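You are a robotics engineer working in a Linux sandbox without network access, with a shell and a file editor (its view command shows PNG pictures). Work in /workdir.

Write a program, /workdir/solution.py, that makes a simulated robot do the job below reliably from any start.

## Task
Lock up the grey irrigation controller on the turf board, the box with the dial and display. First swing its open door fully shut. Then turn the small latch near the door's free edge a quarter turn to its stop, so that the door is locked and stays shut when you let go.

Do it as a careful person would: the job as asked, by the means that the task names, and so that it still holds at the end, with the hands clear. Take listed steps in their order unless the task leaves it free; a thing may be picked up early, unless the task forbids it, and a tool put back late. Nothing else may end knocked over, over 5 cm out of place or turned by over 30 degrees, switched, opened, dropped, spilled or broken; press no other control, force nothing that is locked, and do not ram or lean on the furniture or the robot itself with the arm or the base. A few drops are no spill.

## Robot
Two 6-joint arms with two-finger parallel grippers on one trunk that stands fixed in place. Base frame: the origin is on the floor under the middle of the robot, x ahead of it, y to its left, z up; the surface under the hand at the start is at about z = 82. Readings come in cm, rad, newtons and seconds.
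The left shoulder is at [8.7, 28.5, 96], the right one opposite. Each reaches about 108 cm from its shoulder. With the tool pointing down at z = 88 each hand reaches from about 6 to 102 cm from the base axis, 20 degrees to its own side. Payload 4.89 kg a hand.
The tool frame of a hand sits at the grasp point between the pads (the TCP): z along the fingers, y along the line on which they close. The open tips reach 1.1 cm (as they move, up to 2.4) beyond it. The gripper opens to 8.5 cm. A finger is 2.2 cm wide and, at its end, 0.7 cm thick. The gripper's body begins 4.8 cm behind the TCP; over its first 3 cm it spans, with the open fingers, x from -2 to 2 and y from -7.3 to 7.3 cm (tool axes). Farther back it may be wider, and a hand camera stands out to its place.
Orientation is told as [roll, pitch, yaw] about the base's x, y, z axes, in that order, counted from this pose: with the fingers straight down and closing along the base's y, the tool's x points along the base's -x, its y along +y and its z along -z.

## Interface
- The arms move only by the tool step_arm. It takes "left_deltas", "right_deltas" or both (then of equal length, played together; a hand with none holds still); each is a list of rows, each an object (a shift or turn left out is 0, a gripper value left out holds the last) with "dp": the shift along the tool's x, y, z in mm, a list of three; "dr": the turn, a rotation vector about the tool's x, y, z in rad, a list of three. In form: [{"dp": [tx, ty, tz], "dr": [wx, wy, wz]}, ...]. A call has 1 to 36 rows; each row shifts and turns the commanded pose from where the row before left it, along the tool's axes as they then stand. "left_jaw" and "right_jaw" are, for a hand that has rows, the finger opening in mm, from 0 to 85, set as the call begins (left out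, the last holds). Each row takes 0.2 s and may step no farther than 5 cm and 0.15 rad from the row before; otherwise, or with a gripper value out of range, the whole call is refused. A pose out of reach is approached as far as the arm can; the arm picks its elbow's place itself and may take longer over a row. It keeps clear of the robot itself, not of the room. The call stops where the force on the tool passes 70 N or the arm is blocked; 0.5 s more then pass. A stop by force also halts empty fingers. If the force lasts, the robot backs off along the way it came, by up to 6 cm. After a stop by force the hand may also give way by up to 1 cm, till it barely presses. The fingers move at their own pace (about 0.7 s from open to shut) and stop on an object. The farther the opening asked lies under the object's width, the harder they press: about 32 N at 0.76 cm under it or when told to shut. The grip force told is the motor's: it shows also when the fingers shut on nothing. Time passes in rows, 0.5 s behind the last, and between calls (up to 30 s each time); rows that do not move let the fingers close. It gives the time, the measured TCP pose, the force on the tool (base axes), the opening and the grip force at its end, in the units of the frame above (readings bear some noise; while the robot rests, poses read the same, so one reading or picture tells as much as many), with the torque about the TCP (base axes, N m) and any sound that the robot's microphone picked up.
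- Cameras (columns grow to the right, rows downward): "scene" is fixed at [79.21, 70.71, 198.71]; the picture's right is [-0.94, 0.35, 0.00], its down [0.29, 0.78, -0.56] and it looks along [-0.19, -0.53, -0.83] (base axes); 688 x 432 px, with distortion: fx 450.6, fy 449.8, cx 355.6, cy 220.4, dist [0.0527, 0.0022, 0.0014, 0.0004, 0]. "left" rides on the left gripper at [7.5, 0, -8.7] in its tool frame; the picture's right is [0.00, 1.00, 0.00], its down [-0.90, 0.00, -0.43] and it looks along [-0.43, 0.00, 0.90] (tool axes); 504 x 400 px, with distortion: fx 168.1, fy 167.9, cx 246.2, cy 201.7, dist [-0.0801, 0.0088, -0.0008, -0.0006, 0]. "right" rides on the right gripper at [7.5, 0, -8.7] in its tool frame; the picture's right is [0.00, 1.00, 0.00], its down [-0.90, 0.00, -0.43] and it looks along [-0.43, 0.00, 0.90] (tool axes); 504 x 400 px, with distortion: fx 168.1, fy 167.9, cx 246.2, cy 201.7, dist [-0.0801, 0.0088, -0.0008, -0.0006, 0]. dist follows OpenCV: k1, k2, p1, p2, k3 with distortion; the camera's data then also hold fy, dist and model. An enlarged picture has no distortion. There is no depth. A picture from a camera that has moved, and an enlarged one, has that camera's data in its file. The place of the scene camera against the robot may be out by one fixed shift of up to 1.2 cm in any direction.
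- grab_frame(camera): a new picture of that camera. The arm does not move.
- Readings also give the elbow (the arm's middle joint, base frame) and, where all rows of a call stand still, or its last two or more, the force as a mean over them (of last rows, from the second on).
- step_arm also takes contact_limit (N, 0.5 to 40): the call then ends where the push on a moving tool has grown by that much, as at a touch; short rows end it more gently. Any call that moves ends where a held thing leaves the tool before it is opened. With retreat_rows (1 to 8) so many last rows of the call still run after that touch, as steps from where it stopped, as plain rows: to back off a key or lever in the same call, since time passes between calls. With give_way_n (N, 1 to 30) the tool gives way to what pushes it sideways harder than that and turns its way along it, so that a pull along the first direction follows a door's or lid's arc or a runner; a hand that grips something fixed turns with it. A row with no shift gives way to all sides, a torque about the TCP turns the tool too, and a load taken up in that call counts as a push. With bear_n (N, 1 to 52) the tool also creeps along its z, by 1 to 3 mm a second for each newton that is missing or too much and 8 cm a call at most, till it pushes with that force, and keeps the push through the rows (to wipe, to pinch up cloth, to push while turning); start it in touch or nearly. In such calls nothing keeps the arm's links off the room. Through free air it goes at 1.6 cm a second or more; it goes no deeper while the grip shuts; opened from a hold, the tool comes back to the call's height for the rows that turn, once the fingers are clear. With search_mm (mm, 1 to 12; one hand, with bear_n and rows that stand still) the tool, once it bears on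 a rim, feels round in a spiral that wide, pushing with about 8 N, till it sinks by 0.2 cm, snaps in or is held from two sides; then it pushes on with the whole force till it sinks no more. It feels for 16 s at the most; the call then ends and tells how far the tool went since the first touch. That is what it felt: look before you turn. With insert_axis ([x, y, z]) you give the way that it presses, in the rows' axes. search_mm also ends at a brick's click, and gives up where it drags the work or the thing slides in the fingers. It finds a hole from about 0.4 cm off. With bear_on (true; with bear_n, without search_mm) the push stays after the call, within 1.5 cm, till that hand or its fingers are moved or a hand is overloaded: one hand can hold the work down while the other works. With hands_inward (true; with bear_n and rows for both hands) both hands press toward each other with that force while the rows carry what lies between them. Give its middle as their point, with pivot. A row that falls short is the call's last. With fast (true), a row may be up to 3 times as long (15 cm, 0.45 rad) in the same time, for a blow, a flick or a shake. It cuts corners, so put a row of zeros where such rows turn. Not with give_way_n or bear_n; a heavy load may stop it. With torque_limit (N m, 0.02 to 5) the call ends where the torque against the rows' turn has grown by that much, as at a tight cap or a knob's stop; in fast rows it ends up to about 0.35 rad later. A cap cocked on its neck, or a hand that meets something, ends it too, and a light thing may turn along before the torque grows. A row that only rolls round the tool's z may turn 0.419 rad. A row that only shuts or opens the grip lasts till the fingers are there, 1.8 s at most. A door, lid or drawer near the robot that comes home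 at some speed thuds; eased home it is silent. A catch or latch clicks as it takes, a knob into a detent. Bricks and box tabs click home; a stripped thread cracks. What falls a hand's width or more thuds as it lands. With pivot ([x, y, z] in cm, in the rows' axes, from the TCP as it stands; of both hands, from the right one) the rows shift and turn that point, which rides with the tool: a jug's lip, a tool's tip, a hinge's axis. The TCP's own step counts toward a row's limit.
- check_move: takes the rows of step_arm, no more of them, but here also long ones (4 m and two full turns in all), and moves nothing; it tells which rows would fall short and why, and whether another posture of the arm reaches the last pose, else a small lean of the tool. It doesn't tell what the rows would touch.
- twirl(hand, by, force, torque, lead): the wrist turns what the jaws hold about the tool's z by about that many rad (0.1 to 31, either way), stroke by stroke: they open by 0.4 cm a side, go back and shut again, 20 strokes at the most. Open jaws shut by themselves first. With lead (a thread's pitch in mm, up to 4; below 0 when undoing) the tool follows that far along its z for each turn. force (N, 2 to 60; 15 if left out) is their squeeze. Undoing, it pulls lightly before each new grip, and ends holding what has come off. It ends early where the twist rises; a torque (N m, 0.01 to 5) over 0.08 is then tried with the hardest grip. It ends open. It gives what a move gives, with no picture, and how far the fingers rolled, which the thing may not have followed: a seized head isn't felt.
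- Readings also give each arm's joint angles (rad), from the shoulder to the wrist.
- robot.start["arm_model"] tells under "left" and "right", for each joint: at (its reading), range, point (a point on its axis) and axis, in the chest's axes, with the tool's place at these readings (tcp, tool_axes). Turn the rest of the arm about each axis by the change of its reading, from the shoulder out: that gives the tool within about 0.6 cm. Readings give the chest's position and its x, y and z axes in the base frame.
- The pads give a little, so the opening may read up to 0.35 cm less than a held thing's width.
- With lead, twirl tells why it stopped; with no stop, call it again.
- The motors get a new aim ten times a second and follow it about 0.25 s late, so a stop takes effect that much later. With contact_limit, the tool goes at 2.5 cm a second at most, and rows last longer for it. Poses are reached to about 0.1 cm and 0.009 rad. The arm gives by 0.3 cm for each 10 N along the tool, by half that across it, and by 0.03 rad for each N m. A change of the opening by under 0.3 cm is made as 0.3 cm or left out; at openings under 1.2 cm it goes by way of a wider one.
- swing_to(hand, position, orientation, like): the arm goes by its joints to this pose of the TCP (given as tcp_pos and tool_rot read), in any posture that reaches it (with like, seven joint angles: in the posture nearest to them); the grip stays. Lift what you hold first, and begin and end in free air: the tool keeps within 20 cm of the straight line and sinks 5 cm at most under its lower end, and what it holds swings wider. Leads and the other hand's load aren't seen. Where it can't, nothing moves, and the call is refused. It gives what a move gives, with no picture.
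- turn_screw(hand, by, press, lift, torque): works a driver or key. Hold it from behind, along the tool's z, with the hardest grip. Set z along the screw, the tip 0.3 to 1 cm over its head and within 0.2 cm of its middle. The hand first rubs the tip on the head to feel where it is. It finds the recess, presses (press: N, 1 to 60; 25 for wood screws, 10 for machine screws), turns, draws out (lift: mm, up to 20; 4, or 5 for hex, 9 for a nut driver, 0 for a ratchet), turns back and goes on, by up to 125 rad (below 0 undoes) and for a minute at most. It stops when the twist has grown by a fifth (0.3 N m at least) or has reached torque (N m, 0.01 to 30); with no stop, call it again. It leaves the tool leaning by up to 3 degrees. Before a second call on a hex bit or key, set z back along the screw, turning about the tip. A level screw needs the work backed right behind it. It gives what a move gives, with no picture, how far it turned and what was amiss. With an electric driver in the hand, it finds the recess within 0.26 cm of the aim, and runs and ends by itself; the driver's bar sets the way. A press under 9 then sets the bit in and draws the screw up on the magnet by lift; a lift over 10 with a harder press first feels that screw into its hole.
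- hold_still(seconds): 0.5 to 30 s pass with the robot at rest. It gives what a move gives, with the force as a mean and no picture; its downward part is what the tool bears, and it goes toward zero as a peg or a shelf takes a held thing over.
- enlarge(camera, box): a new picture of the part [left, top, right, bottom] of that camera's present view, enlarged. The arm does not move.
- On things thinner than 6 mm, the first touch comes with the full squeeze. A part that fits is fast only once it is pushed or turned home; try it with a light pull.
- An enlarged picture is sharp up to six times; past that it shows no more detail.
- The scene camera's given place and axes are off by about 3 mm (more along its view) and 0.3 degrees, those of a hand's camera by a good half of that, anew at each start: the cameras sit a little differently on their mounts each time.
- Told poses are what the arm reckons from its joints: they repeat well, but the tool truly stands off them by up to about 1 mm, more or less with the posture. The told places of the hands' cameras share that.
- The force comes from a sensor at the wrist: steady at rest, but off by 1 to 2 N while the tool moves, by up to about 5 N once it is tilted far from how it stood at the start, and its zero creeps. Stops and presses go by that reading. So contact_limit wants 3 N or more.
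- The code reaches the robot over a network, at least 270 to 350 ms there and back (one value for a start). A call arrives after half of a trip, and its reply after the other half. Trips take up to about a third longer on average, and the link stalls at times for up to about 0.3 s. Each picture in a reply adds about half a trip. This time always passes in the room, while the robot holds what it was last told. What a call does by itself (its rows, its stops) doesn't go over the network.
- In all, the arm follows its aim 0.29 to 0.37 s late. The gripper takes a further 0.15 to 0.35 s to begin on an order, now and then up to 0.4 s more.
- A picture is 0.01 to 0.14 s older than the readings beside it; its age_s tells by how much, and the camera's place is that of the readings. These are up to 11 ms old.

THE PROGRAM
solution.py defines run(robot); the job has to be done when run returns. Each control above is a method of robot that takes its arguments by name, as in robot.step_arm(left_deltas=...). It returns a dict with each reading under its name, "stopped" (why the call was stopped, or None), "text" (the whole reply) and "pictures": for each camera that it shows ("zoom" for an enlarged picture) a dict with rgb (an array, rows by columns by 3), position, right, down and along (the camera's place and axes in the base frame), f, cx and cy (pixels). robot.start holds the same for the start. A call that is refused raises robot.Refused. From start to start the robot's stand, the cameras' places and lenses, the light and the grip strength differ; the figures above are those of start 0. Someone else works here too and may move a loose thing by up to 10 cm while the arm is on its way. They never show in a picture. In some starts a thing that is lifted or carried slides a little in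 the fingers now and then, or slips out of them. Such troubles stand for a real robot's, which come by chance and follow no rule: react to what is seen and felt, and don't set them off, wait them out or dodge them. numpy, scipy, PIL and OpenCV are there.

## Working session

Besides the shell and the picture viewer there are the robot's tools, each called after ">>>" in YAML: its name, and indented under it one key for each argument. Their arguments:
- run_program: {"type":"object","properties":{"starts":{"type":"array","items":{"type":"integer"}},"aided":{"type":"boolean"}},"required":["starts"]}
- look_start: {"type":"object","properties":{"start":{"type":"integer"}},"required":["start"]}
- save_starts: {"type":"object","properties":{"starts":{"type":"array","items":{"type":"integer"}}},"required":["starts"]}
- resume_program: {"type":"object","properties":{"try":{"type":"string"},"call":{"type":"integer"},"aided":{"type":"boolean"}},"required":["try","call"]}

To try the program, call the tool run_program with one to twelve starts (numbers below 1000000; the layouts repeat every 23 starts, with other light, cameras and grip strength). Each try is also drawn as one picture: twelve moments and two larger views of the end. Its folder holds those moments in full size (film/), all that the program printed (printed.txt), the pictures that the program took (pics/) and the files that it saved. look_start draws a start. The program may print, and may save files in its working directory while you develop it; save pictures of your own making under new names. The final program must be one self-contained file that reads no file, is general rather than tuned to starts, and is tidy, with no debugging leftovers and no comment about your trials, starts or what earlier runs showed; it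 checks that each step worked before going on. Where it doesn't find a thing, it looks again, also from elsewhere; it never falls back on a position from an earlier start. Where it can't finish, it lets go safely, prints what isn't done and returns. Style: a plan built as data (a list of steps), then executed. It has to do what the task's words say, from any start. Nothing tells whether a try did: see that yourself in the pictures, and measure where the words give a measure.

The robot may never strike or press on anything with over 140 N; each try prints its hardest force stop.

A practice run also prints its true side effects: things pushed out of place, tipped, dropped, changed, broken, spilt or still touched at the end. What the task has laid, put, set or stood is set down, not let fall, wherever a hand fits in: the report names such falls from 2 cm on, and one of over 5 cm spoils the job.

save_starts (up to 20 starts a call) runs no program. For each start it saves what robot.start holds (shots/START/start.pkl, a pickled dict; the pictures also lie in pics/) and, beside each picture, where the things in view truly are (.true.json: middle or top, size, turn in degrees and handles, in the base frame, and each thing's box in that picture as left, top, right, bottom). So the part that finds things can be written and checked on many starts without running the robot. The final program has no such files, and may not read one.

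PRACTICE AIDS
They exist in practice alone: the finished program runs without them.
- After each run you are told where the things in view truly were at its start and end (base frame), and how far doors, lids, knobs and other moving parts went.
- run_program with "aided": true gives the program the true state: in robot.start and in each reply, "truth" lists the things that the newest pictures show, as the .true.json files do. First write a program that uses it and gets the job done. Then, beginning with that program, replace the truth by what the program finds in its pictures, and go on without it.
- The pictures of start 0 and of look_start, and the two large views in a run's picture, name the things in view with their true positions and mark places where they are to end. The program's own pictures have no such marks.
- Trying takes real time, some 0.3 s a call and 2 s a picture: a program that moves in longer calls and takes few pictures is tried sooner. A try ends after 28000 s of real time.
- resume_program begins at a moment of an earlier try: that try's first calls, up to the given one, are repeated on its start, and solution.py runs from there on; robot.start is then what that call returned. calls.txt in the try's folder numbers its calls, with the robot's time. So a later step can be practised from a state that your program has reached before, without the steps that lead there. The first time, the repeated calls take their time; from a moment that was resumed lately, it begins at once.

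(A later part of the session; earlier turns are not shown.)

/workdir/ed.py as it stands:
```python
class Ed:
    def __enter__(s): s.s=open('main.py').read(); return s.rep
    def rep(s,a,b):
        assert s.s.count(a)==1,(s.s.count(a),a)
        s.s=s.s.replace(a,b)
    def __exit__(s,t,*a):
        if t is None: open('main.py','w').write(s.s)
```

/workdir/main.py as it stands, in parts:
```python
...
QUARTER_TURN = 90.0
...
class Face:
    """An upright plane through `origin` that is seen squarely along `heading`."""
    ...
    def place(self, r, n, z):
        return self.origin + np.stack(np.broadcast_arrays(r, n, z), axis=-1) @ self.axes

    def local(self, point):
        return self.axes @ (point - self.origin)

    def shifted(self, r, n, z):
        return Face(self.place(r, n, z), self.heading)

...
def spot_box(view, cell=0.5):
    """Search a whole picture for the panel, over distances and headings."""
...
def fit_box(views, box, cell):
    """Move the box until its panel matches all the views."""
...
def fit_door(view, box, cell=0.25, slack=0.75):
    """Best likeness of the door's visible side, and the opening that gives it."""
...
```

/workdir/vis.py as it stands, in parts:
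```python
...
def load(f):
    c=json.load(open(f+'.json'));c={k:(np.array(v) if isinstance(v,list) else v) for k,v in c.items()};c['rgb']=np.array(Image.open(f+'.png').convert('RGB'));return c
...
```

View /workdir/pics/m.png

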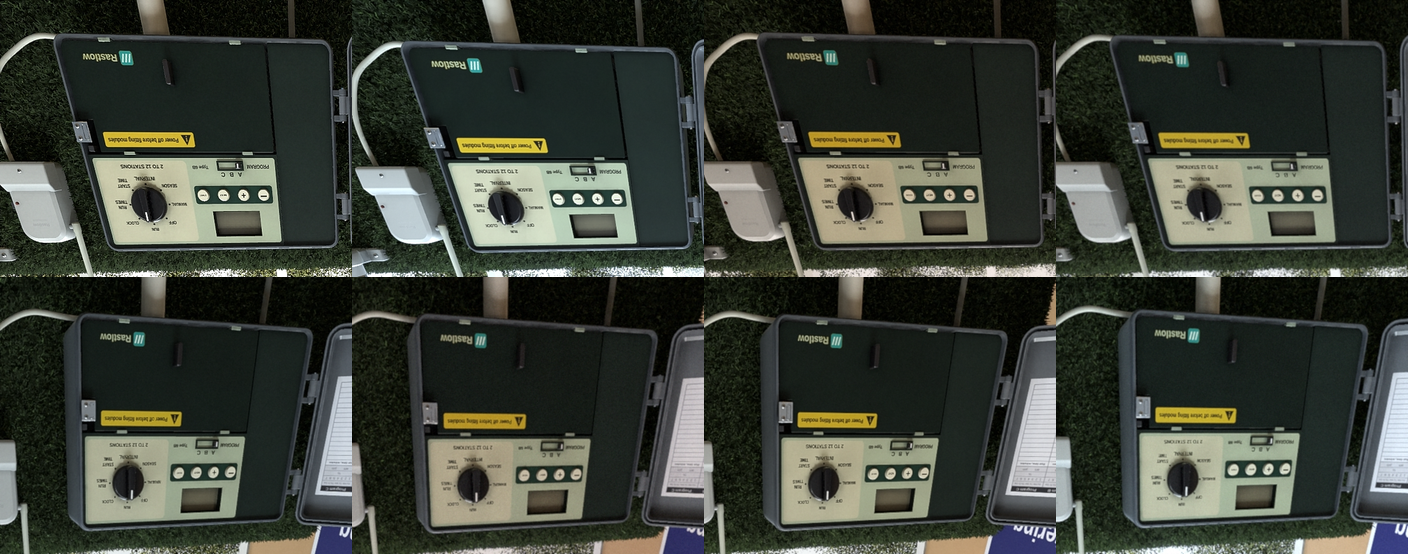

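```bash
cd /workdir && cat > t8.py <<'EOF'
import glob,re,numpy as np
import main as M
from vis import load
for d in ('012_start22','012_start27','011_start26','012_start28'):
    t=open(f'runs/{d}/printed.txt').read()
    a,b=re.findall(r'fit_box \[.*?, \((\[.*?\]), (.*?)\)',t)[1];box=M.Face(np.array(eval(a)),float(b))
    V=[load(f[:-4]) for f in sorted(glob.glob(f'runs/{d}/pics/*_zoom.png'))[:2]]
    F=[M.fit_box([v],box,.15) for v in V]
    dz=F[0][1].origin[2]-F[1][1].origin[2]
    V[0]['position']=V[0]['position']+[0,0,np.sign(dz)*1.2-dz]
    print(d,[round(s,3) for s,_ in F],'dz %.2f'%dz,'score if dz were 1.2: %.3f'%M.fit_box(V,box,.15)[0])
EOF
python t8.py
python - <<'EOF'
from ed import Ed
with Ed() as rep: rep("if score > 0.85:","if score > 0.8:")
EOF
cp main.py solution.py; python -m pyflakes solution.py 2>&1 | head; awk 'length>120' solution.py; sed -n '20,62p;255,560p' solution.py
```

```text
012_start22 [np.float64(0.97), np.float64(0.969)] dz -0.52 score if dz were 1.2: 0.824
012_start27 [np.float64(0.969), np.float64(0.971)] dz -0.47 score if dz were 1.2: 0.821
011_start26 [np.float64(0.971), np.float64(0.969)] dz -0.46 score if dz were 1.2: 0.823
012_start28 [np.float64(0.973), np.float64(0.97)] dz -0.00 score if dz were 1.2: 0.827
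python3.13: No module named pyflakes

# The robot.
FINGERS_DOWN = np.diag([-1.0, 1.0, -1.0])
CAMERA_IN_TOOL = np.array([7.5, 0.0, -8.7])
TIP_REACH = 2.4
ROWS_PER_CALL = 36

# The controller's build.
DOOR_WIDTH, DOOR_HEIGHT, DOOR_FACE = 30.5, 23.0, 2.2
WIDEST_OPENING = 170.0
LATCH_R, LATCH_Z, WING_N = 27.4, -2.2, 3.5
WING_GAP = (0.25, 0.95)
QUARTER_TURN = 90.0

# How the job is done.
PUSH_R, PUSH_Z = 27.5, -7.5   # where the fingertips bear on the door, below the latch
ORBIT_R, HOVER_N = 41.0, 7.0  # the fingertips' way round the free edge
WRAPS = (0.48, 0.37, 0.26)    # the hand's turn per degree of door opening, best first
DIP = 0.21                    # its downward lean per degree of door opening
AJAR = 12.0                   # the swing is checked here, well short of the controls
SHUT_TOLERANCE = 0.9
GRIP_STANDOFF = 0.9           # fingertips to door: clear of the latch's hub
LATCH_JAW_MM = 26
GUARD_N, SWING_N, HOME_N, HOLD_SHUT_N = 10.0, 20.0, 12.0, 7.0
JAM_NM, STOP_RISES_NM = 0.6, (0.2, 0.4)
MAX_SETBACKS = 4

# Level poses close to the robot from which to search: (position, heading).
LOOKOUTS = [
    {WORKER: ((46, 30, 136), 5), WATCHER: ((45, -10, 136), 15)},
    {WORKER: ((48, 42, 142), 10), WATCHER: ((44, 12, 146), 20)},
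    {WATCHER: ((44, -35, 126), 0), WORKER: ((48, 15, 146), 0)},
]
# Places (r, n, z) beside the box for the watching hand, out of the other arm's way.
WATCH_POSTS = [(56, 36, 10), (60, 24, 12), (30, 41, 22)]
# Distances of the camera from the box when it sights along the latch's axis.
LATCH_RANGES = [24.0, 30.0, 21.0]


class Setback(Exception):
    """A step did not have its intended effect."""


    return top, moved(*move)


def fit_door(view, box, cell=0.25, slack=0.75):
    """Best likeness of the door's visible side, and the opening that gives it."""
    found = [(0.0, 0.0)]
    for drawing, side in ((DOOR_INSIDE, -1), (DOOR_OUTSIDE, 1)):
        painted = drawing.paint(cell)
        extent = tuple(np.add(drawing.extent, (0, 0, -slack, slack)))
        for angle in np.arange(-4.0, WIDEST_OPENING, 0.5):
            door = box.opened(angle)
            eye = door.local(np.asarray(view["position"]))
            if side * (eye[1] - drawing.n) > 0.15 * np.linalg.norm(eye):
                seen = sample(view, drawing.points(door, cell, extent))
                found.append((slide(seen, extent, drawing, painted, cell)[0], angle))
    return max(found)


def fit_latch(view, box, cell=0.05, reach=4.0):
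    """Likeness, place (r, z) and anticlockwise turn from upright of the shut door's latch."""
    painted = LATCH.paint(cell)
    extent = (-reach, reach, -reach, reach)
    found = []
    for turned in range(-40, 140, 10):
        seen = sample(view, LATCH.points(box.shifted(LATCH_R, 0, LATCH_Z), cell, extent, turned))
        rough, *shift = slide(seen, extent, LATCH, painted, cell)
        r, z = spun(*shift, turned)
        found.append((rough, LATCH_R + r, LATCH_Z + z, turned))

    def score(r, z, turned):
        points = LATCH.points(box.shifted(r, 0, z), cell, turned=turned)
        return likeness(outlines(sample(view, points)), outlines(painted))

    top, values = climb(score, np.array(max(found)[1:]), [cell, cell, 4.0])
    return (top, *values)


# ---------------------------------------------------------------- robot

class Job:
    """The robot, its latest readings, and what has been found out so far."""

    def __init__(self, robot):
        self.robot = robot
        self.readings = robot.start
        self.box = None
        self.door_angle = None
        self.wrap = None
        self.latch = None
        self.wing_angle = None

    def pose(self, hand=WORKER):
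        axes = Rotation.from_euler("xyz", self.readings[hand + "_tool_rot"]).as_matrix() @ FINGERS_DOWN
        return np.array(self.readings[hand + "_tcp_pos"], float), axes

    def fingertips(self):
        position, axes = self.pose()
        return position + TIP_REACH * axes[:, 2]

    def gap(self):
        return self.readings[WORKER + "_finger_gap"]

    def twist(self):
        """The working hand's anticlockwise turn about the box's normal."""
        r, _, z = self.box.axes @ self.pose()[1][:, 0]
        return np.degrees(np.arctan2(r, -z))

    def rows(self, poses, hand, stride, turn):
        """Rows of at most `stride` cm and `turn` rad that lead through the poses."""
        position, axes = self.pose(hand)
        rows = []
        for goal, goal_axes in poses:
            shift = goal - position
            spin = Rotation.from_matrix(axes.T @ goal_axes).as_rotvec()
            count = int(max(np.linalg.norm(shift) / stride, np.linalg.norm(spin) / turn)) + 1
            for _ in range(count):
                rows.append({"dp": (10 * axes.T @ shift / count).tolist(), "dr": (spin / count).tolist()})
                axes = axes @ Rotation.from_rotvec(spin / count).as_matrix()
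            position = goal
        return rows

    def can_reach(self, poses):
        rows = self.rows(poses, WORKER, np.inf, np.inf)
        return "fall short" not in self.robot.check_move(**{WORKER + "_deltas": rows})["text"]

    def follow(self, poses, hand=WORKER, stride=2.5, turn=0.12, **limits):
        """Go through the poses; give the reason for a stop on the way, or None."""
        rows = self.rows(poses, hand, stride, turn)
        for first in range(0, len(rows), ROWS_PER_CALL):
            self.readings = self.robot.step_arm(**{hand + "_deltas": rows[first:first + ROWS_PER_CALL]}, **limits)
            if self.readings["stopped"]:
                break
        return self.readings["stopped"]

    def move(self, poses, hand=WORKER, **manner):
        """Follow the poses and make sure that the hand arrived."""
        stopped = self.follow(poses, hand, **manner)
        require(not stopped, f"the {hand} hand was held up: {stopped}")
        require(np.linalg.norm(self.pose(hand)[0] - poses[-1][0]) < 1.0, f"the {hand} hand fell short")

    def set_jaws(self, opening_mm):
        """Drive the working hand's fingers and give their gap."""
        self.readings = self.robot.step_arm(**{WORKER + "_deltas": [{}] * 6, WORKER + "_jaw": opening_mm})
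        return self.gap()

    def draw_back(self, distance):
        position, axes = self.pose()
        self.move([(position - distance * axes[:, 2], axes)], stride=1.0)

    def picture(self, camera):
        return self.robot.grab_frame(camera=camera)["pictures"][camera]

    def close_up(self, camera, points, margin=12):
        """An enlarged picture that covers the points, or the plain one if they are out of view."""
        view = self.picture(camera)
        pixels = np.stack(project(view, np.reshape(points, (-1, 3))), axis=-1)
        size = np.shape(view["rgb"])[1::-1]
        low = np.clip(pixels.min(axis=0) - margin, 0, size)
        high = np.clip(pixels.max(axis=0) + margin, 0, size)
        if min(high - low) < 2 * margin:
            return view
        return self.robot.enlarge(camera=camera, box=[int(v) for v in (*low, *high)])["pictures"]["zoom"]


def tips_at(point, axes):
    return point - TIP_REACH * axes[:, 2], axes


def arc(job, first, last, r=PUSH_R, n=DOOR_FACE, spacing=2.0):
    """Poses that carry the fingertips round the hinge, from one opening of the door to another.

    The wider the door stands, the more the hand reaches round it, leaning down so
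    that the wrist's axes never line up. At the shut door it points squarely.
    """
    return [tips_at(job.box.opened(angle).place(r, n, PUSH_Z),
                    pointing(job.box.heading - job.wrap * angle, DIP * angle))
            for angle in np.linspace(first, last, int(np.ceil(abs(last - first) / spacing)) + 1)]


def at_latch(job, standoff):
    return tips_at(job.latch.place(0, DOOR_FACE + standoff, 0), pointing(job.box.heading, twist=job.wing_angle))


def twist_to(job, goal, pace, torque_limit):
    """Turn the hand anticlockwise while it holds the door shut; give the reason for a stop, or None."""
    position, axes = job.pose()
    turned = axes @ about("z", min(job.twist() - goal, 0))
    return job.follow([(position, turned)], turn=pace, torque_limit=torque_limit, bear_n=HOLD_SHUT_N)


def sight_door(job):
    """The door's opening, seen from one watch post after another until it is plain."""
    box = job.box
    swept = [box.opened(angle).place(DOOR_WIDTH, 0, z)
             for angle in np.linspace(0, WIDEST_OPENING, 9) for z in (-DOOR_HEIGHT / 2, DOOR_HEIGHT / 2)]
    for post in WATCH_POSTS:
        if np.linalg.norm(job.pose(WATCHER)[0] - box.place(*post)) > 1.0:
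            job.move([(box.place(*post), pointing(box.heading + 25))], WATCHER)
        for camera in (WATCHER, WORKER):
            score, angle = fit_door(job.close_up(camera, swept), box)
            if score > 0.7:
                return angle
    raise Setback("the door can't be made out")


def sight_latch(job, twist):
    """The latch's (r, z, turn), seen along its axis with the hand at the given twist."""
    around = LATCH.points(job.box.shifted(LATCH_R, 0, LATCH_Z), 1.0, (-3, 3, -3, 3))
    for distance in LATCH_RANGES:
        eye = job.box.place(LATCH_R, distance, LATCH_Z)
        halfway = (job.twist() + twist) / 2  # keeps the wrist away from the ends of its range
        turns = [pointing(job.box.heading, twist=angle) for angle in (halfway, twist)]
        job.move([(eye - axes @ CAMERA_IN_TOOL, axes) for axes in turns])
        score, *latch = fit_latch(job.close_up(WORKER, around), job.box)
        if score > 0.45:
            return np.array(latch)
    raise Setback("the latch can't be made out")


# ---------------------------------------------------------------- steps

def find_controller(job):
    for lookout in LOOKOUTS:
        for hand, (position, heading) in lookout.items():
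            job.move([(np.array(position, float), pointing(heading))], hand)
        for camera in lookout:
            score, box = spot_box(job.picture(camera))
            if score < 0.6:
                continue
            views = [job.close_up(hand, PANEL.points(box, 1.0)) for hand in lookout]
            for cell in (0.4, 0.15):
                score, box = fit_box(views, box, cell)
            if score > 0.8:
                job.box = box
                return
    raise Setback("no box with a dial and a display is in sight")


def find_door(job):
    job.door_angle = sight_door(job)


def reach_behind_door(job):
    require(job.set_jaws(0) < WING_GAP[0], "the fingers don't shut")
    angle = job.door_angle
    outside = job.box.opened(angle).local(job.fingertips())[1] > HOVER_N
    for wrap in WRAPS:
        job.wrap = wrap
        if outside:
            way = arc(job, angle, angle, n=2 * HOVER_N)
        else:
            way = arc(job, angle - 15, angle, ORBIT_R, HOVER_N, spacing=10.0)
        hover = arc(job, angle, angle, n=HOVER_N)
        if job.can_reach(way + hover + arc(job, angle, 0.0, spacing=10.0)):
            job.move(way)
            job.move(hover, stride=0.5, contact_limit=GUARD_N)
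            return
    raise Setback("the door's outer side is out of reach")


def swing_door(job):
    if job.door_angle > AJAR:
        job.move(arc(job, job.door_angle, AJAR), stride=1.0, contact_limit=SWING_N)
        seen = sight_door(job)
        require(seen < AJAR + 5, f"the door still stands {seen:.0f} degrees open")
        job.door_angle = AJAR


def press_door_home(job):
    slow_from = min(job.door_angle, 3.0)
    if job.door_angle > slow_from:
        job.move(arc(job, job.door_angle, slow_from), stride=0.4, contact_limit=SWING_N)
    stopped = job.follow(arc(job, slow_from, -4.0), stride=0.12, contact_limit=HOME_N)
    require(stopped, "the door met no stop")
    proud = job.box.local(job.fingertips())[1] - DOOR_FACE
    require(abs(proud) < SHUT_TOLERANCE, f"the door stopped {proud:.1f} cm off its seat")
    job.box = job.box.shifted(0, proud, 0)  # touch tells the depth better than the cameras do
    job.draw_back(9.0)


def find_latch(job):
    """Two sightings half a turn apart, so that the camera's mounting error cancels."""
    first, second = (sight_latch(job, twist) for twist in (-QUARTER_TURN, QUARTER_TURN))
    require(np.all(np.abs(first - second) < (1.5, 1.5, 15)), "the two sightings of the latch disagree")
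    r, z, job.wing_angle = (first + second) / 2
    job.latch = job.box.shifted(r, 0, z)


def grip_latch(job):
    job.move([at_latch(job, 4.5)])
    require(job.set_jaws(LATCH_JAW_MM) > 2 * WING_GAP[1], "the fingers don't open")
    grip = at_latch(job, GRIP_STANDOFF)
    for _ in range(3):
        job.move([grip], stride=0.3, contact_limit=GUARD_N)
        if np.linalg.norm(job.pose()[0] - grip[0]) < 0.08:
            break
    gap = job.set_jaws(0)
    require(WING_GAP[0] < gap < WING_GAP[1], f"the fingers closed to {gap:.1f} cm, not on the wing")


def turn_latch(job):
    """Anticlockwise swings the hanging cam toward its keeper at the free edge."""
    require(not twist_to(job, QUARTER_TURN - 10, 0.05, JAM_NM), "the latch jams on its way")
    snug = job.gap()
    for rise in STOP_RISES_NM:
        stopped = twist_to(job, QUARTER_TURN + 12, 0.015, rise)
        pried = job.gap() > snug + 0.2  # at its stop the wing may lever a weak grip open
        require(stopped or pried, "the latch met no stop")
        if job.twist() > QUARTER_TURN - 1.5:
            return
    raise Setback(f"the latch sticks at {job.twist():.0f} degrees")


def let_go(job):
    """Open the fingers if they hold anything, then draw them straight back from the box."""
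    if WING_GAP[0] < job.gap() < LATCH_JAW_MM / 10 - 0.2:
        require(job.set_jaws(LATCH_JAW_MM) > 2 * WING_GAP[1], "the fingers don't open")
    if job.box and np.hypot(*job.box.local(job.fingertips())[:2]) < ORBIT_R - 5:
        job.draw_back(8.0)


def check_locked(job):
    turned = sight_latch(job, QUARTER_TURN)[2]
    require(abs(turned - QUARTER_TURN) < 5, f"the latch stands at {turned:.0f} degrees")
    opening = sight_door(job)
    require(opening < 3, f"the door stands {opening:.0f} degrees open")


def withdraw(job):
    job.move([(job.box.place(DOOR_WIDTH / 2, 32, 4), pointing(job.box.heading))])


# ---------------------------------------------------------------- plan

Step = namedtuple("Step", "name action retry_from")

PLAN = [
    Step("find the controller", find_controller, None),
    Step("find the door", find_door, find_door),
    Step("reach behind the door", reach_behind_door, find_door),
    Step("swing the door to", swing_door, find_door),
    Step("press the door home", press_door_home, find_door),
    Step("find the latch", find_latch, find_door),
    Step("grip the latch", grip_latch, find_door),
    Step("turn the latch to its stop", turn_latch, find_door),
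    Step("let go of the latch", let_go, check_locked),
```

```bash
cd /workdir && python - <<'EOF'
from ed import Ed
with Ed() as rep:
    rep("abs(turned - QUARTER_TURN) < 5","abs(turned - QUARTER_TURN) < 3")
    rep("import cv2\n","import cv2\n")
EOF
cp main.py solution.py && python -c "import solution" && tail -48 solution.py && grep -n -i "open(\|truth\|debug\|start [0-9]\|trial" solution.py; md5sum solution.py
```

```text
def withdraw(job):
    job.move([(job.box.place(DOOR_WIDTH / 2, 32, 4), pointing(job.box.heading))])


# ---------------------------------------------------------------- plan

Step = namedtuple("Step", "name action retry_from")

PLAN = [
    Step("find the controller", find_controller, None),
    Step("find the door", find_door, find_door),
    Step("reach behind the door", reach_behind_door, find_door),
    Step("swing the door to", swing_door, find_door),
    Step("press the door home", press_door_home, find_door),
    Step("find the latch", find_latch, find_door),
    Step("grip the latch", grip_latch, find_door),
    Step("turn the latch to its stop", turn_latch, find_door),
    Step("let go of the latch", let_go, check_locked),
    Step("check that the door is locked", check_locked, find_door),
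    Step("take the hand clear", withdraw, withdraw),
]


def attempt(name, action, job):
    try:
        action(job)
    except (Setback, job.robot.Refused) as trouble:
        print(f"Could not {name}: {trouble}.")
        return False
    return True


def run(robot):
    job = Job(robot)
    actions = [step.action for step in PLAN]
    index = setbacks = 0
    while index < len(PLAN):
        step = PLAN[index]
        if attempt(step.name, step.action, job):
            index += 1
            continue
        setbacks += 1
        clear = attempt("back away", let_go, job)
        if not clear or step.retry_from is None or setbacks > MAX_SETBACKS:
            print("Not done: " + "; ".join(left.name for left in PLAN[index:]) + ".")
            return
        index = actions.index(step.retry_from)
    print("The door is shut and its latch is turned to the stop.")
2c453f2ecc04e5770f3dfb5269ac2f76  solution.py
```

>>> run_program:
  starts: [101,202,303,404,505,606,707,808,909,1010,1111,1212]

```text
start 101: the program ran to its end; ended at 121 s after 41 calls; force stops 0; side effects: none; picture: runs/013_start101/film.png
truly, at the start (base frame, cm): controller door middle [79.1, 43.5, 127.7], turned to 140.3 degrees (shut 0.0, open 165.0); door latch middle [71.8, 53.4, 125.8], turned to 0.0 degrees (shut 90.0, open 0.0)
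truly, at the end (base frame, cm): controller door middle [86.1, 15.9, 127.7], turned to 0.0 degrees (shut 0.0, open 165.0); door latch middle [85.4, 3.5, 125.8], turned to 90.0 degrees (shut 90.0, open 0.0); rain sensor test pin middle [91.4, -19.0, 146.5], slid to -0.0 (shut 0.0, open 0.4); receiver antenna middle [93.4, -5.5, 139.9], turned to 0.0 degrees (shut 0.0, open 90.0); rain bypass switch middle [93.8, -12.5, 133.8], slid to -0.0 (shut 0.0, open 1.3); sensor cord middle [93.1, -6.3, 119.7]
truly, parts that move: controller door turns from 0 (shut) to 165 (open) degrees: 140.3 at the start, -0 to 140.3 on the way, 0 at the end; door latch turns from 90 (shut) to 0 (open) degrees: 0 at the start, 0 to 90 on the way, 90 at the end; minus button slides from 0 (shut) to 2 (open) mm: -0 at the start, -0 to -0 on the way, -0 at the end; plus button slides from 0 (shut) to 2 (open) mm: -0 at the start, -0 to -0 on the way, -0 at the end; program slider slides from 0 (shut) to 20 (open) mm: 0 at the start, 0 to 0 on the way, 0 at the end; next button slides from 0 (shut) to 2 (open) mm: -0 at the start, -0 to -0 on the way, -0 at the end; rain sensor test pin slides from 0 (shut) to 4 (open) mm: -0 at the start, -0 to -0 on the way, -0 at the end; controller start button slides from 0 (shut) to 2 (open) mm: -0 at the start, -0 to -0 on the way, -0 at the end
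The door is shut and its latch is turned to the stop.

start 202: the program ran to its end; ended at 174 s after 57 calls; force stops 0; side effects: none; picture: runs/013_start202/film.png
truly, at the start (base frame, cm): controller door middle [79.1, 38.5, 127.7], turned to 140.3 degrees (shut 0.0, open 165.0); door latch middle [71.8, 48.4, 125.8], turned to 0.0 degrees (shut 90.0, open 0.0)
truly, at the end (base frame, cm): controller door middle [86.1, 10.9, 127.7], turned to -0.0 degrees (shut 0.0, open 165.0); door latch middle [85.4, -1.4, 125.8], turned to 0.0 degrees (shut 90.0, open 0.0); terminal cover middle [87.4, 7.0, 122.4], turned -90.0 degrees; controller dial middle [87.4, 1.9, 133.4], turned to 0.0 degrees (shut 0.0, open 315.0); sensor cord middle [93.1, -11.3, 119.7]; drip timer door middle [87.8, -13.6, 100.7], turned to 0.0 degrees (shut 0.0, open 115.0); receiver antenna middle [93.4, -10.5, 139.9], turned to 0.0 degrees (shut 0.0, open 90.0); rain sensor test pin middle [91.4, -24.0, 146.5], slid to -0.0 (shut 0.0, open 0.4); controller plug middle [89.4, 14.4, 87.6], turned -90.0 degrees; station module middle [60.6, -2.0, 83.7], turned -93.0 degrees; station module middle [61.8, 4.4, 83.7], turned -76.0 degrees; power cord middle [89.7, 23.5, 91.7]; station one bleed lever middle [85.6, -40.8, 110.6], turned to 0.0 degrees (shut 0.0, open 90.0); station module middle [60.3, 11.0, 83.7], turned -96.0 degrees; block battery middle [61.6, -15.0, 82.8], turned -70.0 degrees; station one diaphragm stem middle [86.4, -43.0, 112.5], slid to -0.0 (shut 0.0, open 0.6)
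truly, parts that move: controller door turns from 0 (shut) to 165 (open) degrees: 140.3 at the start, -0 to 140.3 on the way, -0 at the end; door latch turns from 90 (shut) to 0 (open) degrees: 0 at the start, 0 to 0 on the way, 0 at the end; minus button slides from 0 (shut) to 2 (open) mm: -0 at the start, -0 to -0 on the way, -0 at the end; controller dial turns from 0 (shut) to 315 (open) degrees: 0 at the start, 0 to 0 on the way, 0 at the end; rain sensor test pin slides from 0 (shut) to 4 (open) mm: -0 at the start, -0 to -0 on the way, -0 at the end; plus button slides from 0 (shut) to 2 (open) mm: -0 at the start, -0 to -0 on the way, -0 at the end; next button slides from 0 (shut) to 2 (open) mm: -0 at the start, -0 to -0 on the way, -0 at the end; controller start button slides from 0 (shut) to 2 (open) mm: -0 at the start, -0 to -0 on the way, -0 at the end
Could not press the door home: the door stopped -1.0 cm off its seat.
Could not press the door home: the door stopped -1.0 cm off its seat.
Could not press the door home: the door stopped -1.0 cm off its seat.
Could not press the door home: the door stopped -1.0 cm off its seat.
Could not press the door home: the door stopped -1.0 cm off its seat.
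Not done: press the door home; find the latch; grip the latch; turn the latch to its stop; let go of the latch; check that the door is locked; take the hand clear.

start 303: the program ran to its end; ended at 123 s after 41 calls; force stops 0; side effects: none; picture: runs/013_start303/film.png
truly, at the start (base frame, cm): controller door middle [79.1, 38.5, 127.7], turned to 140.3 degrees (shut 0.0, open 165.0); door latch middle [71.8, 48.4, 125.8], turned to 0.0 degrees (shut 90.0, open 0.0)
truly, at the end (base frame, cm): controller door middle [86.1, 10.9, 127.7], turned to 0.0 degrees (shut 0.0, open 165.0); door latch middle [85.4, -1.5, 125.8], turned to 90.0 degrees (shut 90.0, open 0.0); rain sensor test pin middle [91.4, -24.0, 146.5], slid to -0.0 (shut 0.0, open 0.4); receiver antenna middle [93.4, -10.5, 139.9], turned to 0.0 degrees (shut 0.0, open 90.0); rain bypass switch middle [93.8, -17.5, 133.8], slid to -0.0 (shut 0.0, open 1.3)
truly, parts that move: controller door turns from 0 (shut) to 165 (open) degrees: 140.3 at the start, -0 to 140.3 on the way, 0 at the end; door latch turns from 90 (shut) to 0 (open) degrees: 0 at the start, 0 to 90 on the way, 90 at the end; minus button slides from 0 (shut) to 2 (open) mm: -0 at the start, -0 to -0 on the way, -0 at the end; controller dial turns from 0 (shut) to 315 (open) degrees: 0 at the start, 0 to 0 on the way, 0 at the end; rain sensor test pin slides from 0 (shut) to 4 (open) mm: -0 at the start, -0 to -0 on the way, -0 at the end; plus button slides from 0 (shut) to 2 (open) mm: -0 at the start, -0 to -0 on the way, -0 at the end; next button slides from 0 (shut) to 2 (open) mm: -0 at the start, -0 to -0 on the way, -0 at the end; controller start button slides from 0 (shut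) to 2 (open) mm: -0 at the start, -0 to -0 on the way, -0 at the end
The door is shut and its latch is turned to the stop.

start 404: the program ran to its end; ended at 125 s after 42 calls; force stops 0; side effects: none; picture: runs/013_start404/film.png
truly, at the start (base frame, cm): controller door middle [79.1, 38.6, 127.7], turned to 140.3 degrees (shut 0.0, open 165.0); door latch middle [71.8, 48.4, 125.8], turned to 0.0 degrees (shut 90.0, open 0.0)
truly, at the end (base frame, cm): controller door middle [86.1, 10.9, 127.7], turned to 0.0 degrees (shut 0.0, open 165.0); door latch middle [85.4, -1.4, 125.8], turned to 90.0 degrees (shut 90.0, open 0.0); rain sensor test pin middle [91.4, -24.0, 146.5], slid to -0.0 (shut 0.0, open 0.4); receiver antenna middle [93.4, -10.5, 139.9], turned to 0.0 degrees (shut 0.0, open 90.0); rain bypass switch middle [93.9, -17.5, 133.8], slid to -0.0 (shut 0.0, open 1.3)
truly, parts that move: controller door turns from 0 (shut) to 165 (open) degrees: 140.3 at the start, -0 to 140.3 on the way, 0 at the end; door latch turns from 90 (shut) to 0 (open) degrees: 0 at the start, 0 to 90 on the way, 90 at the end; minus button slides from 0 (shut) to 2 (open) mm: -0 at the start, -0 to -0 on the way, -0 at the end; controller dial turns from 0 (shut) to 315 (open) degrees: 0 at the start, 0 to 0 on the way, 0 at the end; rain sensor test pin slides from 0 (shut) to 4 (open) mm: -0 at the start, -0 to -0 on the way, -0 at the end; rain bypass switch slides from 0 (shut) to 13 (open) mm: -0 at the start, -0 to -0 on the way, -0 at the end; program slider slides from 0 (shut) to 20 (open) mm: 0 at the start, 0 to 0 on the way, 0 at the end; plus button slides from 0 (shut) to 2 (open) mm: -0 at the start, -0 to -0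 on the way, -0 at the end
The door is shut and its latch is turned to the stop.

start 505: the program ran to its end; ended at 122 s after 41 calls; force stops 0; side effects: none; picture: runs/013_start505/film.png
truly, at the start (base frame, cm): controller door middle [84.1, 43.5, 127.7], turned to 140.3 degrees (shut 0.0, open 165.0); door latch middle [76.8, 53.4, 125.8], turned to 0.0 degrees (shut 90.0, open 0.0)
truly, at the end (base frame, cm): controller door middle [91.1, 15.9, 127.7], turned to 0.0 degrees (shut 0.0, open 165.0); door latch middle [90.4, 3.5, 125.8], turned to 90.0 degrees (shut 90.0, open 0.0); rain sensor test pin middle [96.4, -19.0, 146.5], slid to -0.0 (shut 0.0, open 0.4); receiver antenna middle [98.4, -5.5, 139.9], turned to 0.0 degrees (shut 0.0, open 90.0); rain bypass switch middle [98.8, -12.5, 133.8], slid to -0.0 (shut 0.0, open 1.3); station one bleed lever middle [90.6, -35.8, 110.6], turned to 0.0 degrees (shut 0.0, open 90.0); station one diaphragm stem middle [91.4, -38.0, 112.5], slid to -0.0 (shut 0.0, open 0.6)
truly, parts that move: controller door turns from 0 (shut) to 165 (open) degrees: 140.3 at the start, -0 to 140.3 on the way, 0 at the end; door latch turns from 90 (shut) to 0 (open) degrees: 0 at the start, 0 to 90 on the way, 90 at the end; rain sensor test pin slides from 0 (shut) to 4 (open) mm: -0 at the start, -0 to -0 on the way, -0 at the end; station one bleed lever turns from 0 (shut) to 90 (open) degrees: 0 at the start, 0 to 0 on the way, 0 at the end; station one diaphragm stem slides from 0 (shut) to 6 (open) mm: -0 at the start, -0 to -0 on the way, -0 at the end; minus button slides from 0 (shut) to 2 (open) mm: -0 at the start, -0 to -0 on the way, -0 at the end; plus button slides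 from 0 (shut) to 2 (open) mm: -0 at the start, -0 to -0 on the way, -0 at the end; next button slides from 0 (shut) to 2 (open) mm: -0 at the start, -0 to -0 on the way, -0 at the end
The door is shut and its latch is turned to the stop.

start 606: the program ran to its end; ended at 123 s after 41 calls; force stops 0; side effects: none; picture: runs/013_start606/film.png
truly, at the start (base frame, cm): controller door middle [84.1, 43.5, 127.7], turned to 140.3 degrees (shut 0.0, open 165.0); door latch middle [76.8, 53.4, 125.8], turned to 0.0 degrees (shut 90.0, open 0.0)
truly, at the end (base frame, cm): controller door middle [91.1, 15.9, 127.7], turned to 0.0 degrees (shut 0.0, open 165.0); door latch middle [90.4, 3.5, 125.8], turned to 90.0 degrees (shut 90.0, open 0.0); rain sensor test pin middle [96.4, -19.0, 146.5], slid to -0.0 (shut 0.0, open 0.4); receiver antenna middle [98.4, -5.5, 139.9], turned to 0.0 degrees (shut 0.0, open 90.0); rain bypass switch middle [98.8, -12.5, 133.8], slid to -0.0 (shut 0.0, open 1.3); sensor cord middle [98.1, -6.3, 119.7]; station one bleed lever middle [90.6, -35.8, 110.6], turned to 0.0 degrees (shut 0.0, open 90.0)
truly, parts that move: controller door turns from 0 (shut) to 165 (open) degrees: 140.3 at the start, -0 to 140.3 on the way, 0 at the end; door latch turns from 90 (shut) to 0 (open) degrees: 0 at the start, 0 to 90 on the way, 90 at the end; rain sensor test pin slides from 0 (shut) to 4 (open) mm: -0 at the start, -0 to -0 on the way, -0 at the end; station one bleed lever turns from 0 (shut) to 90 (open) degrees: 0 at the start, 0 to 0 on the way, 0 at the end; station one diaphragm stem slides from 0 (shut) to 6 (open) mm: -0 at the start, -0 to -0 on the way, -0 at the end; minus button slides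 from 0 (shut) to 2 (open) mm: -0 at the start, -0 to -0 on the way, -0 at the end; plus button slides from 0 (shut) to 2 (open) mm: -0 at the start, -0 to -0 on the way, -0 at the end; next button slides from 0 (shut) to 2 (open) mm: -0 at the start, -0 to -0 on the way, -0 at the end
The door is shut and its latch is turned to the stop.

start 707: the program ran to its end; ended at 125 s after 41 calls; force stops 0; side effects: none; picture: runs/013_start707/film.png
truly, at the start (base frame, cm): controller door middle [84.1, 43.5, 127.7], turned to 140.3 degrees (shut 0.0, open 165.0); door latch middle [76.8, 53.4, 125.8], turned to 0.0 degrees (shut 90.0, open 0.0)
truly, at the end (base frame, cm): controller door middle [91.1, 15.9, 127.7], turned to 0.0 degrees (shut 0.0, open 165.0); door latch middle [90.4, 3.5, 125.8], turned to 90.0 degrees (shut 90.0, open 0.0); rain sensor test pin middle [96.4, -19.0, 146.5], slid to -0.0 (shut 0.0, open 0.4); receiver antenna middle [98.4, -5.5, 139.9], turned to 0.0 degrees (shut 0.0, open 90.0); rain bypass switch middle [98.8, -12.5, 133.8], slid to -0.0 (shut 0.0, open 1.3); sensor cord middle [98.1, -6.3, 119.7]
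truly, parts that move: controller door turns from 0 (shut) to 165 (open) degrees: 140.3 at the start, -0 to 140.3 on the way, 0 at the end; door latch turns from 90 (shut) to 0 (open) degrees: 0 at the start, 0 to 90 on the way, 90 at the end; rain sensor test pin slides from 0 (shut) to 4 (open) mm: -0 at the start, -0 to -0 on the way, -0 at the end; minus button slides from 0 (shut) to 2 (open) mm: -0 at the start, -0 to -0 on the way, -0 at the end; program slider slides from 0 (shut) to 20 (open) mm: 0 at the start, 0 to 0 on the way, 0 at the end; plus button slides from 0 (shut) to 2 (open) mm: -0 at the start, -0 to -0 on the way, -0 at the end; next button slides from 0 (shut) to 2 (open) mm: -0 at the start, -0 to -0 on the way, -0 at the end; controller start button slides from 0 (shut) to 2 (open) mm: -0 at the start, -0 to -0 on the way, -0 at the end
The door is shut and its latch is turned to the stop.

start 808: the program ran to its end; ended at 122 s after 42 calls; force stops 0; side effects: none; picture: runs/013_start808/film.png
truly, at the start (base frame, cm): controller door middle [79.1, 43.6, 127.7], turned to 140.3 degrees (shut 0.0, open 165.0); door latch middle [71.8, 53.4, 125.8], turned to 0.0 degrees (shut 90.0, open 0.0)
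truly, at the end (base frame, cm): controller door middle [86.1, 15.9, 127.7], turned to 0.0 degrees (shut 0.0, open 165.0); door latch middle [85.4, 3.6, 125.8], turned to 90.0 degrees (shut 90.0, open 0.0); rain sensor test pin middle [91.4, -19.0, 146.5], slid to -0.0 (shut 0.0, open 0.4); receiver antenna middle [93.4, -5.5, 139.9], turned to 0.0 degrees (shut 0.0, open 90.0); rain bypass switch middle [93.9, -12.5, 133.8], slid to -0.0 (shut 0.0, open 1.3)
truly, parts that move: controller door turns from 0 (shut) to 165 (open) degrees: 140.3 at the start, -0 to 140.3 on the way, 0 at the end; door latch turns from 90 (shut) to 0 (open) degrees: 0 at the start, 0 to 90 on the way, 90 at the end; minus button slides from 0 (shut) to 2 (open) mm: -0 at the start, -0 to -0 on the way, -0 at the end; plus button slides from 0 (shut) to 2 (open) mm: -0 at the start, -0 to -0 on the way, -0 at the end; program slider slides from 0 (shut) to 20 (open) mm: 0 at the start, 0 to 0 on the way, 0 at the end; next button slides from 0 (shut) to 2 (open) mm: -0 at the start, -0 to -0 on the way, -0 at the end; rain sensor test pin slides from 0 (shut) to 4 (open) mm: -0 at the start, -0 to -0 on the way, -0 at the end; controller start button slides from 0 (shut) to 2 (open) mm: -0 at the start, -0 to -0 on the way, -0 at the end
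The door is shut and its latch is turned to the stop.

start 909: the program ran to its end; ended at 122 s after 41 calls; force stops 0; side effects: none; picture: runs/013_start909/film.png
truly, at the start (base frame, cm): controller door middle [79.1, 43.5, 127.7], turned to 140.3 degrees (shut 0.0, open 165.0); door latch middle [71.8, 53.4, 125.8], turned to 0.0 degrees (shut 90.0, open 0.0)
truly, at the end (base frame, cm): controller door middle [86.1, 15.9, 127.7], turned to 0.0 degrees (shut 0.0, open 165.0); door latch middle [85.4, 3.5, 125.8], turned to 90.0 degrees (shut 90.0, open 0.0); rain sensor test pin middle [91.4, -19.0, 146.5], slid to -0.0 (shut 0.0, open 0.4); receiver antenna middle [93.4, -5.5, 139.9], turned to 0.0 degrees (shut 0.0, open 90.0); rain bypass switch middle [93.8, -12.5, 133.8], slid to -0.0 (shut 0.0, open 1.3); station one bleed lever middle [85.6, -35.8, 110.6], turned to 0.0 degrees (shut 0.0, open 90.0); station one diaphragm stem middle [86.4, -38.0, 112.5], slid to -0.0 (shut 0.0, open 0.6)
truly, parts that move: controller door turns from 0 (shut) to 165 (open) degrees: 140.3 at the start, -0 to 140.3 on the way, 0 at the end; door latch turns from 90 (shut) to 0 (open) degrees: 0 at the start, 0 to 90 on the way, 90 at the end; minus button slides from 0 (shut) to 2 (open) mm: -0 at the start, -0 to -0 on the way, -0 at the end; plus button slides from 0 (shut) to 2 (open) mm: -0 at the start, -0 to -0 on the way, -0 at the end; next button slides from 0 (shut) to 2 (open) mm: -0 at the start, -0 to -0 on the way, -0 at the end; program slider slides from 0 (shut) to 20 (open) mm: 0 at the start, 0 to 0 on the way, 0 at the end; rain sensor test pin slides from 0 (shut) to 4 (open) mm: -0 at the start, -0 to -0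 on the way, -0 at the end; station one bleed lever turns from 0 (shut) to 90 (open) degrees: 0 at the start, 0 to 0 on the way, 0 at the end
The door is shut and its latch is turned to the stop.

start 1010: the program ran to its end; ended at 122 s after 41 calls; force stops 0; side effects: none; picture: runs/013_start1010/film.png
truly, at the start (base frame, cm): controller door middle [84.1, 43.6, 127.7], turned to 140.3 degrees (shut 0.0, open 165.0); door latch middle [76.8, 53.4, 125.8], turned to 0.0 degrees (shut 90.0, open 0.0)
truly, at the end (base frame, cm): controller door middle [91.1, 15.9, 127.7], turned to 0.0 degrees (shut 0.0, open 165.0); door latch middle [90.4, 3.6, 125.8], turned to 90.0 degrees (shut 90.0, open 0.0); rain sensor test pin middle [96.4, -19.0, 146.5], slid to -0.0 (shut 0.0, open 0.4); receiver antenna middle [98.4, -5.5, 139.9], turned to 0.0 degrees (shut 0.0, open 90.0); rain bypass switch middle [98.9, -12.5, 133.8], slid to -0.0 (shut 0.0, open 1.3); station one bleed lever middle [90.6, -35.8, 110.6], turned to 0.0 degrees (shut 0.0, open 90.0); station one diaphragm stem middle [91.4, -38.0, 112.5], slid to -0.0 (shut 0.0, open 0.6)
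truly, parts that move: controller door turns from 0 (shut) to 165 (open) degrees: 140.3 at the start, -0 to 140.3 on the way, 0 at the end; door latch turns from 90 (shut) to 0 (open) degrees: 0 at the start, 0 to 90 on the way, 90 at the end; rain sensor test pin slides from 0 (shut) to 4 (open) mm: -0 at the start, -0 to -0 on the way, -0 at the end; rain bypass switch slides from 0 (shut) to 13 (open) mm: -0 at the start, -0 to -0 on the way, -0 at the end; station one bleed lever turns from 0 (shut) to 90 (open) degrees: 0 at the start, 0 to 0 on the way, 0 at the end; station one diaphragm stem slides from 0 (shut) to 6 (open) mm: -0 at the start, -0 to -0 on the way, -0 at the end; minus button slides from 0 (shut) to 2 (open) mm: -0 at the start, -0 to -0 on the way, -0 at the end; plus button slides from 0 (shut) to 2 (open) mm: -0 at the start, -0 to -0 on the way, -0 at the end
The door is shut and its latch is turned to the stop.

start 1111: the program ran to its end; ended at 123 s after 41 calls; force stops 0; side effects: none; picture: runs/013_start1111/film.png
truly, at the start (base frame, cm): controller door middle [79.1, 38.6, 127.7], turned to 140.3 degrees (shut 0.0, open 165.0); door latch middle [71.8, 48.4, 125.8], turned to 0.0 degrees (shut 90.0, open 0.0)
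truly, at the end (base frame, cm): controller door middle [86.1, 10.9, 127.7], turned to 0.0 degrees (shut 0.0, open 165.0); door latch middle [85.4, -1.4, 125.8], turned to 90.0 degrees (shut 90.0, open 0.0); receiver antenna middle [93.4, -10.5, 139.9], turned to 0.0 degrees (shut 0.0, open 90.0); rain bypass switch middle [93.9, -17.5, 133.8], slid to -0.0 (shut 0.0, open 1.3); station one bleed lever middle [85.6, -40.8, 110.6], turned to 0.0 degrees (shut 0.0, open 90.0); station one diaphragm stem middle [86.4, -43.0, 112.5], slid to -0.0 (shut 0.0, open 0.6); sensor cord middle [93.1, -11.3, 119.7]
truly, parts that move: controller door turns from 0 (shut) to 165 (open) degrees: 140.3 at the start, -0 to 140.3 on the way, 0 at the end; door latch turns from 90 (shut) to 0 (open) degrees: 0 at the start, 0 to 90 on the way, 90 at the end; minus button slides from 0 (shut) to 2 (open) mm: -0 at the start, -0 to -0 on the way, -0 at the end; controller dial turns from 0 (shut) to 315 (open) degrees: 0 at the start, 0 to 0 on the way, 0 at the end; rain bypass switch slides from 0 (shut) to 13 (open) mm: -0 at the start, -0 to -0 on the way, -0 at the end; station one bleed lever turns from 0 (shut) to 90 (open) degrees: 0 at the start, 0 to 0 on the way, 0 at the end; station one diaphragm stem slides from 0 (shut) to 6 (open) mm: -0 at the start, -0 to -0 on the way, -0 at the end; program slider slides from 0 (shut) to 20 (open) mm: 0 at the start, 0 to 0 on the way, 0 at the end
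The door is shut and its latch is turned to the stop.

start 1212: the program ran to its end; ended at 122 s after 41 calls; force stops 0; side effects: none; picture: runs/013_start1212/film.png
truly, at the start (base frame, cm): controller door middle [79.1, 38.6, 127.7], turned to 140.3 degrees (shut 0.0, open 165.0); door latch middle [71.8, 48.4, 125.8], turned to 0.0 degrees (shut 90.0, open 0.0)
truly, at the end (base frame, cm): controller door middle [86.1, 10.9, 127.7], turned to 0.0 degrees (shut 0.0, open 165.0); door latch middle [85.4, -1.4, 125.8], turned to 90.0 degrees (shut 90.0, open 0.0); rain sensor test pin middle [91.4, -24.0, 146.5], slid to -0.0 (shut 0.0, open 0.4); receiver antenna middle [93.4, -10.5, 139.9], turned to 0.0 degrees (shut 0.0, open 90.0); rain bypass switch middle [93.9, -17.5, 133.8], slid to -0.0 (shut 0.0, open 1.3)
truly, parts that move: controller door turns from 0 (shut) to 165 (open) degrees: 140.3 at the start, -0 to 140.3 on the way, 0 at the end; door latch turns from 90 (shut) to 0 (open) degrees: 0 at the start, 0 to 90 on the way, 90 at the end; minus button slides from 0 (shut) to 2 (open) mm: -0 at the start, -0 to -0 on the way, -0 at the end; controller dial turns from 0 (shut) to 315 (open) degrees: 0 at the start, 0 to 0 on the way, 0 at the end; rain sensor test pin slides from 0 (shut) to 4 (open) mm: -0 at the start, -0 to -0 on the way, -0 at the end; plus button slides from 0 (shut) to 2 (open) mm: -0 at the start, -0 to -0 on the way, -0 at the end; next button slides from 0 (shut) to 2 (open) mm: -0 at the start, -0 to -0 on the way, -0 at the end; controller start button slides from 0 (shut) to 2 (open) mm: -0 at the start, -0 to -0 on the way, -0 at the end
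The door is shut and its latch is turned to the stop.
```

```bash
cd /workdir && cmp main.py solution.py; cat > t9.py <<'EOF'
import glob,re,sys,numpy as np
import main as M
from vis import load
from multiprocessing import Pool
H=np.array([(87.6,31,128),(87.6,26,128),(92.6,31,128)])
def one(d):
    Z=sorted(glob.glob(d+'/pics/*_zoom.png'));V=[load(f[:-4]) for f in Z[:2]]
    box=M.spot_box(load(sorted(glob.glob(d+'/pics/*_left.png'))[1][:-4]))[1]
    for c in (.4,.15): s,box=M.fit_box(V,box,c)
    T=M.Face(H[np.linalg.norm(H-box.origin,axis=1).argmin()],0)
    e=box.local(T.place(27.5,2.2,-7.5))-(27.5,2.2,-7.5)
    last=next(v for v in (load(f[:-4]) for f in Z[::-1]) if box.local(v['position'])[0]>50)
    return d[5:],s,e,M.fit_door(last,box),M.fit_door(last,box.shifted(0,e[1],0))
D=sorted(sum([glob.glob(p) for p in sys.argv[1:]],[]))
R=[one(d) for d in D]
for d,s,e,a,b in R: print(d,'%.2f'%s,e.round(2),'seen box %.2f@%.1f'%a,'felt box %.2f@%.1f'%b)
print(np.mean([r[2] for r in R],0),np.std([r[2] for r in R],0))
EOF
python t9.py 'runs/013_*' 'runs/009_*' 'runs/012_start2[278]' 'runs/011_start2[346]' 'runs/008_*'
```

```text
008_start0 0.96 [ 0.15 -0.16  0.15] seen box 0.92@0.0 felt box 0.92@0.5
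008_start1 0.97 [-0.09 -0.26 -0.09] seen box 0.90@-0.5 felt box 0.90@0.0
008_start2 0.93 [0.06 0.03 0.01] seen box 0.91@-0.5 felt box 0.91@-0.5
009_start10 0.94 [-0.03 -0.33  0.12] seen box 0.92@-0.5 felt box 0.92@0.5
009_start3 0.97 [-0.1   0.09 -0.01] seen box 0.92@-0.5 felt box 0.92@-0.5
009_start4 0.97 [-0.13 -0.34  0.03] seen box 0.92@-0.5 felt box 0.91@0.0
009_start5 0.96 [-0.   -0.2  -0.08] seen box 0.92@-0.5 felt box 0.92@0.0
009_start6 0.93 [-0.03 -0.1   0.06] seen box 0.92@0.0 felt box 0.92@0.0
009_start7 0.97 [ 0.08  0.55 -0.06] seen box 0.91@0.0 felt box 0.92@-1.0
009_start8 0.97 [-0.2   0.1  -0.21] seen box 0.93@-0.5 felt box 0.93@-0.5
009_start9 0.96 [-0.05 -0.13 -0.22] seen box 0.92@0.0 felt box 0.92@0.0
011_start23 0.96 [-0.15  0.36 -0.09] seen box 0.91@0.0 felt box 0.91@-0.5
011_start24 0.97 [-0.08 -0.58 -0.13] seen box 0.93@-0.5 felt box 0.92@1.0
011_start26 0.93 [-0.11  0.08 -0.26] seen box 0.92@-0.5 felt box 0.93@-0.5
012_start22 0.93 [-0.17  0.27 -0.05] seen box 0.91@0.0 felt box 0.91@-0.5
012_start27 0.93 [0.19 0.16 0.05] seen box 0.92@0.0 felt box 0.92@0.0
012_start28 0.97 [0.12 0.27 0.05] seen box 0.92@0.0 felt box 0.93@-0.5
013_start101 0.97 [-0.12 -0.17  0.03] seen box 0.92@-0.5 felt box 0.92@0.0
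013_start1010 0.94 [ 0.23  0.06 -0.13] seen box 0.92@0.0 felt box 0.92@0.0
013_start1111 0.96 [-0.09  0.06  0.11] seen box 0.91@0.0 felt box 0.91@0.0
013_start1212 0.96 [ 0.06 -0.06 -0.17] seen box 0.91@0.0 felt box 0.90@0.0
013_start202 0.87 [ 0.07 -0.83 -0.06] seen box 0.92@-1.0 felt box 0.91@1.0
013_start303 0.97 [-0.16 -0.58  0.02] seen box 0.93@-1.0 felt box 0.92@0.5
013_start404 0.97 [-0.13 -0.07 -0.15] seen box 0.93@0.0 felt box 0.93@0.0
013_start505 0.96 [0.09 0.17 0.01] seen box 0.90@0.0 felt box 0.90@0.0
013_start606 0.96 [-0.33 -0.25  0.05] seen box 0.91@-0.5 felt box 0.91@0.0
013_start707 0.97 [-0.07 -0.51  0.03] seen box 0.92@-0.5 felt box 0.92@1.0
013_start808 0.94 [0.28 0.17 0.06] seen box 0.92@-0.5 felt box 0.92@-1.0
013_start909 0.94 [ 0.04  0.05 -0.27] seen box 0.91@0.0 felt box 0.91@0.0
[-0.02271427 -0.07448683 -0.04215967] [0.13579457 0.30112526 0.11201797]
```

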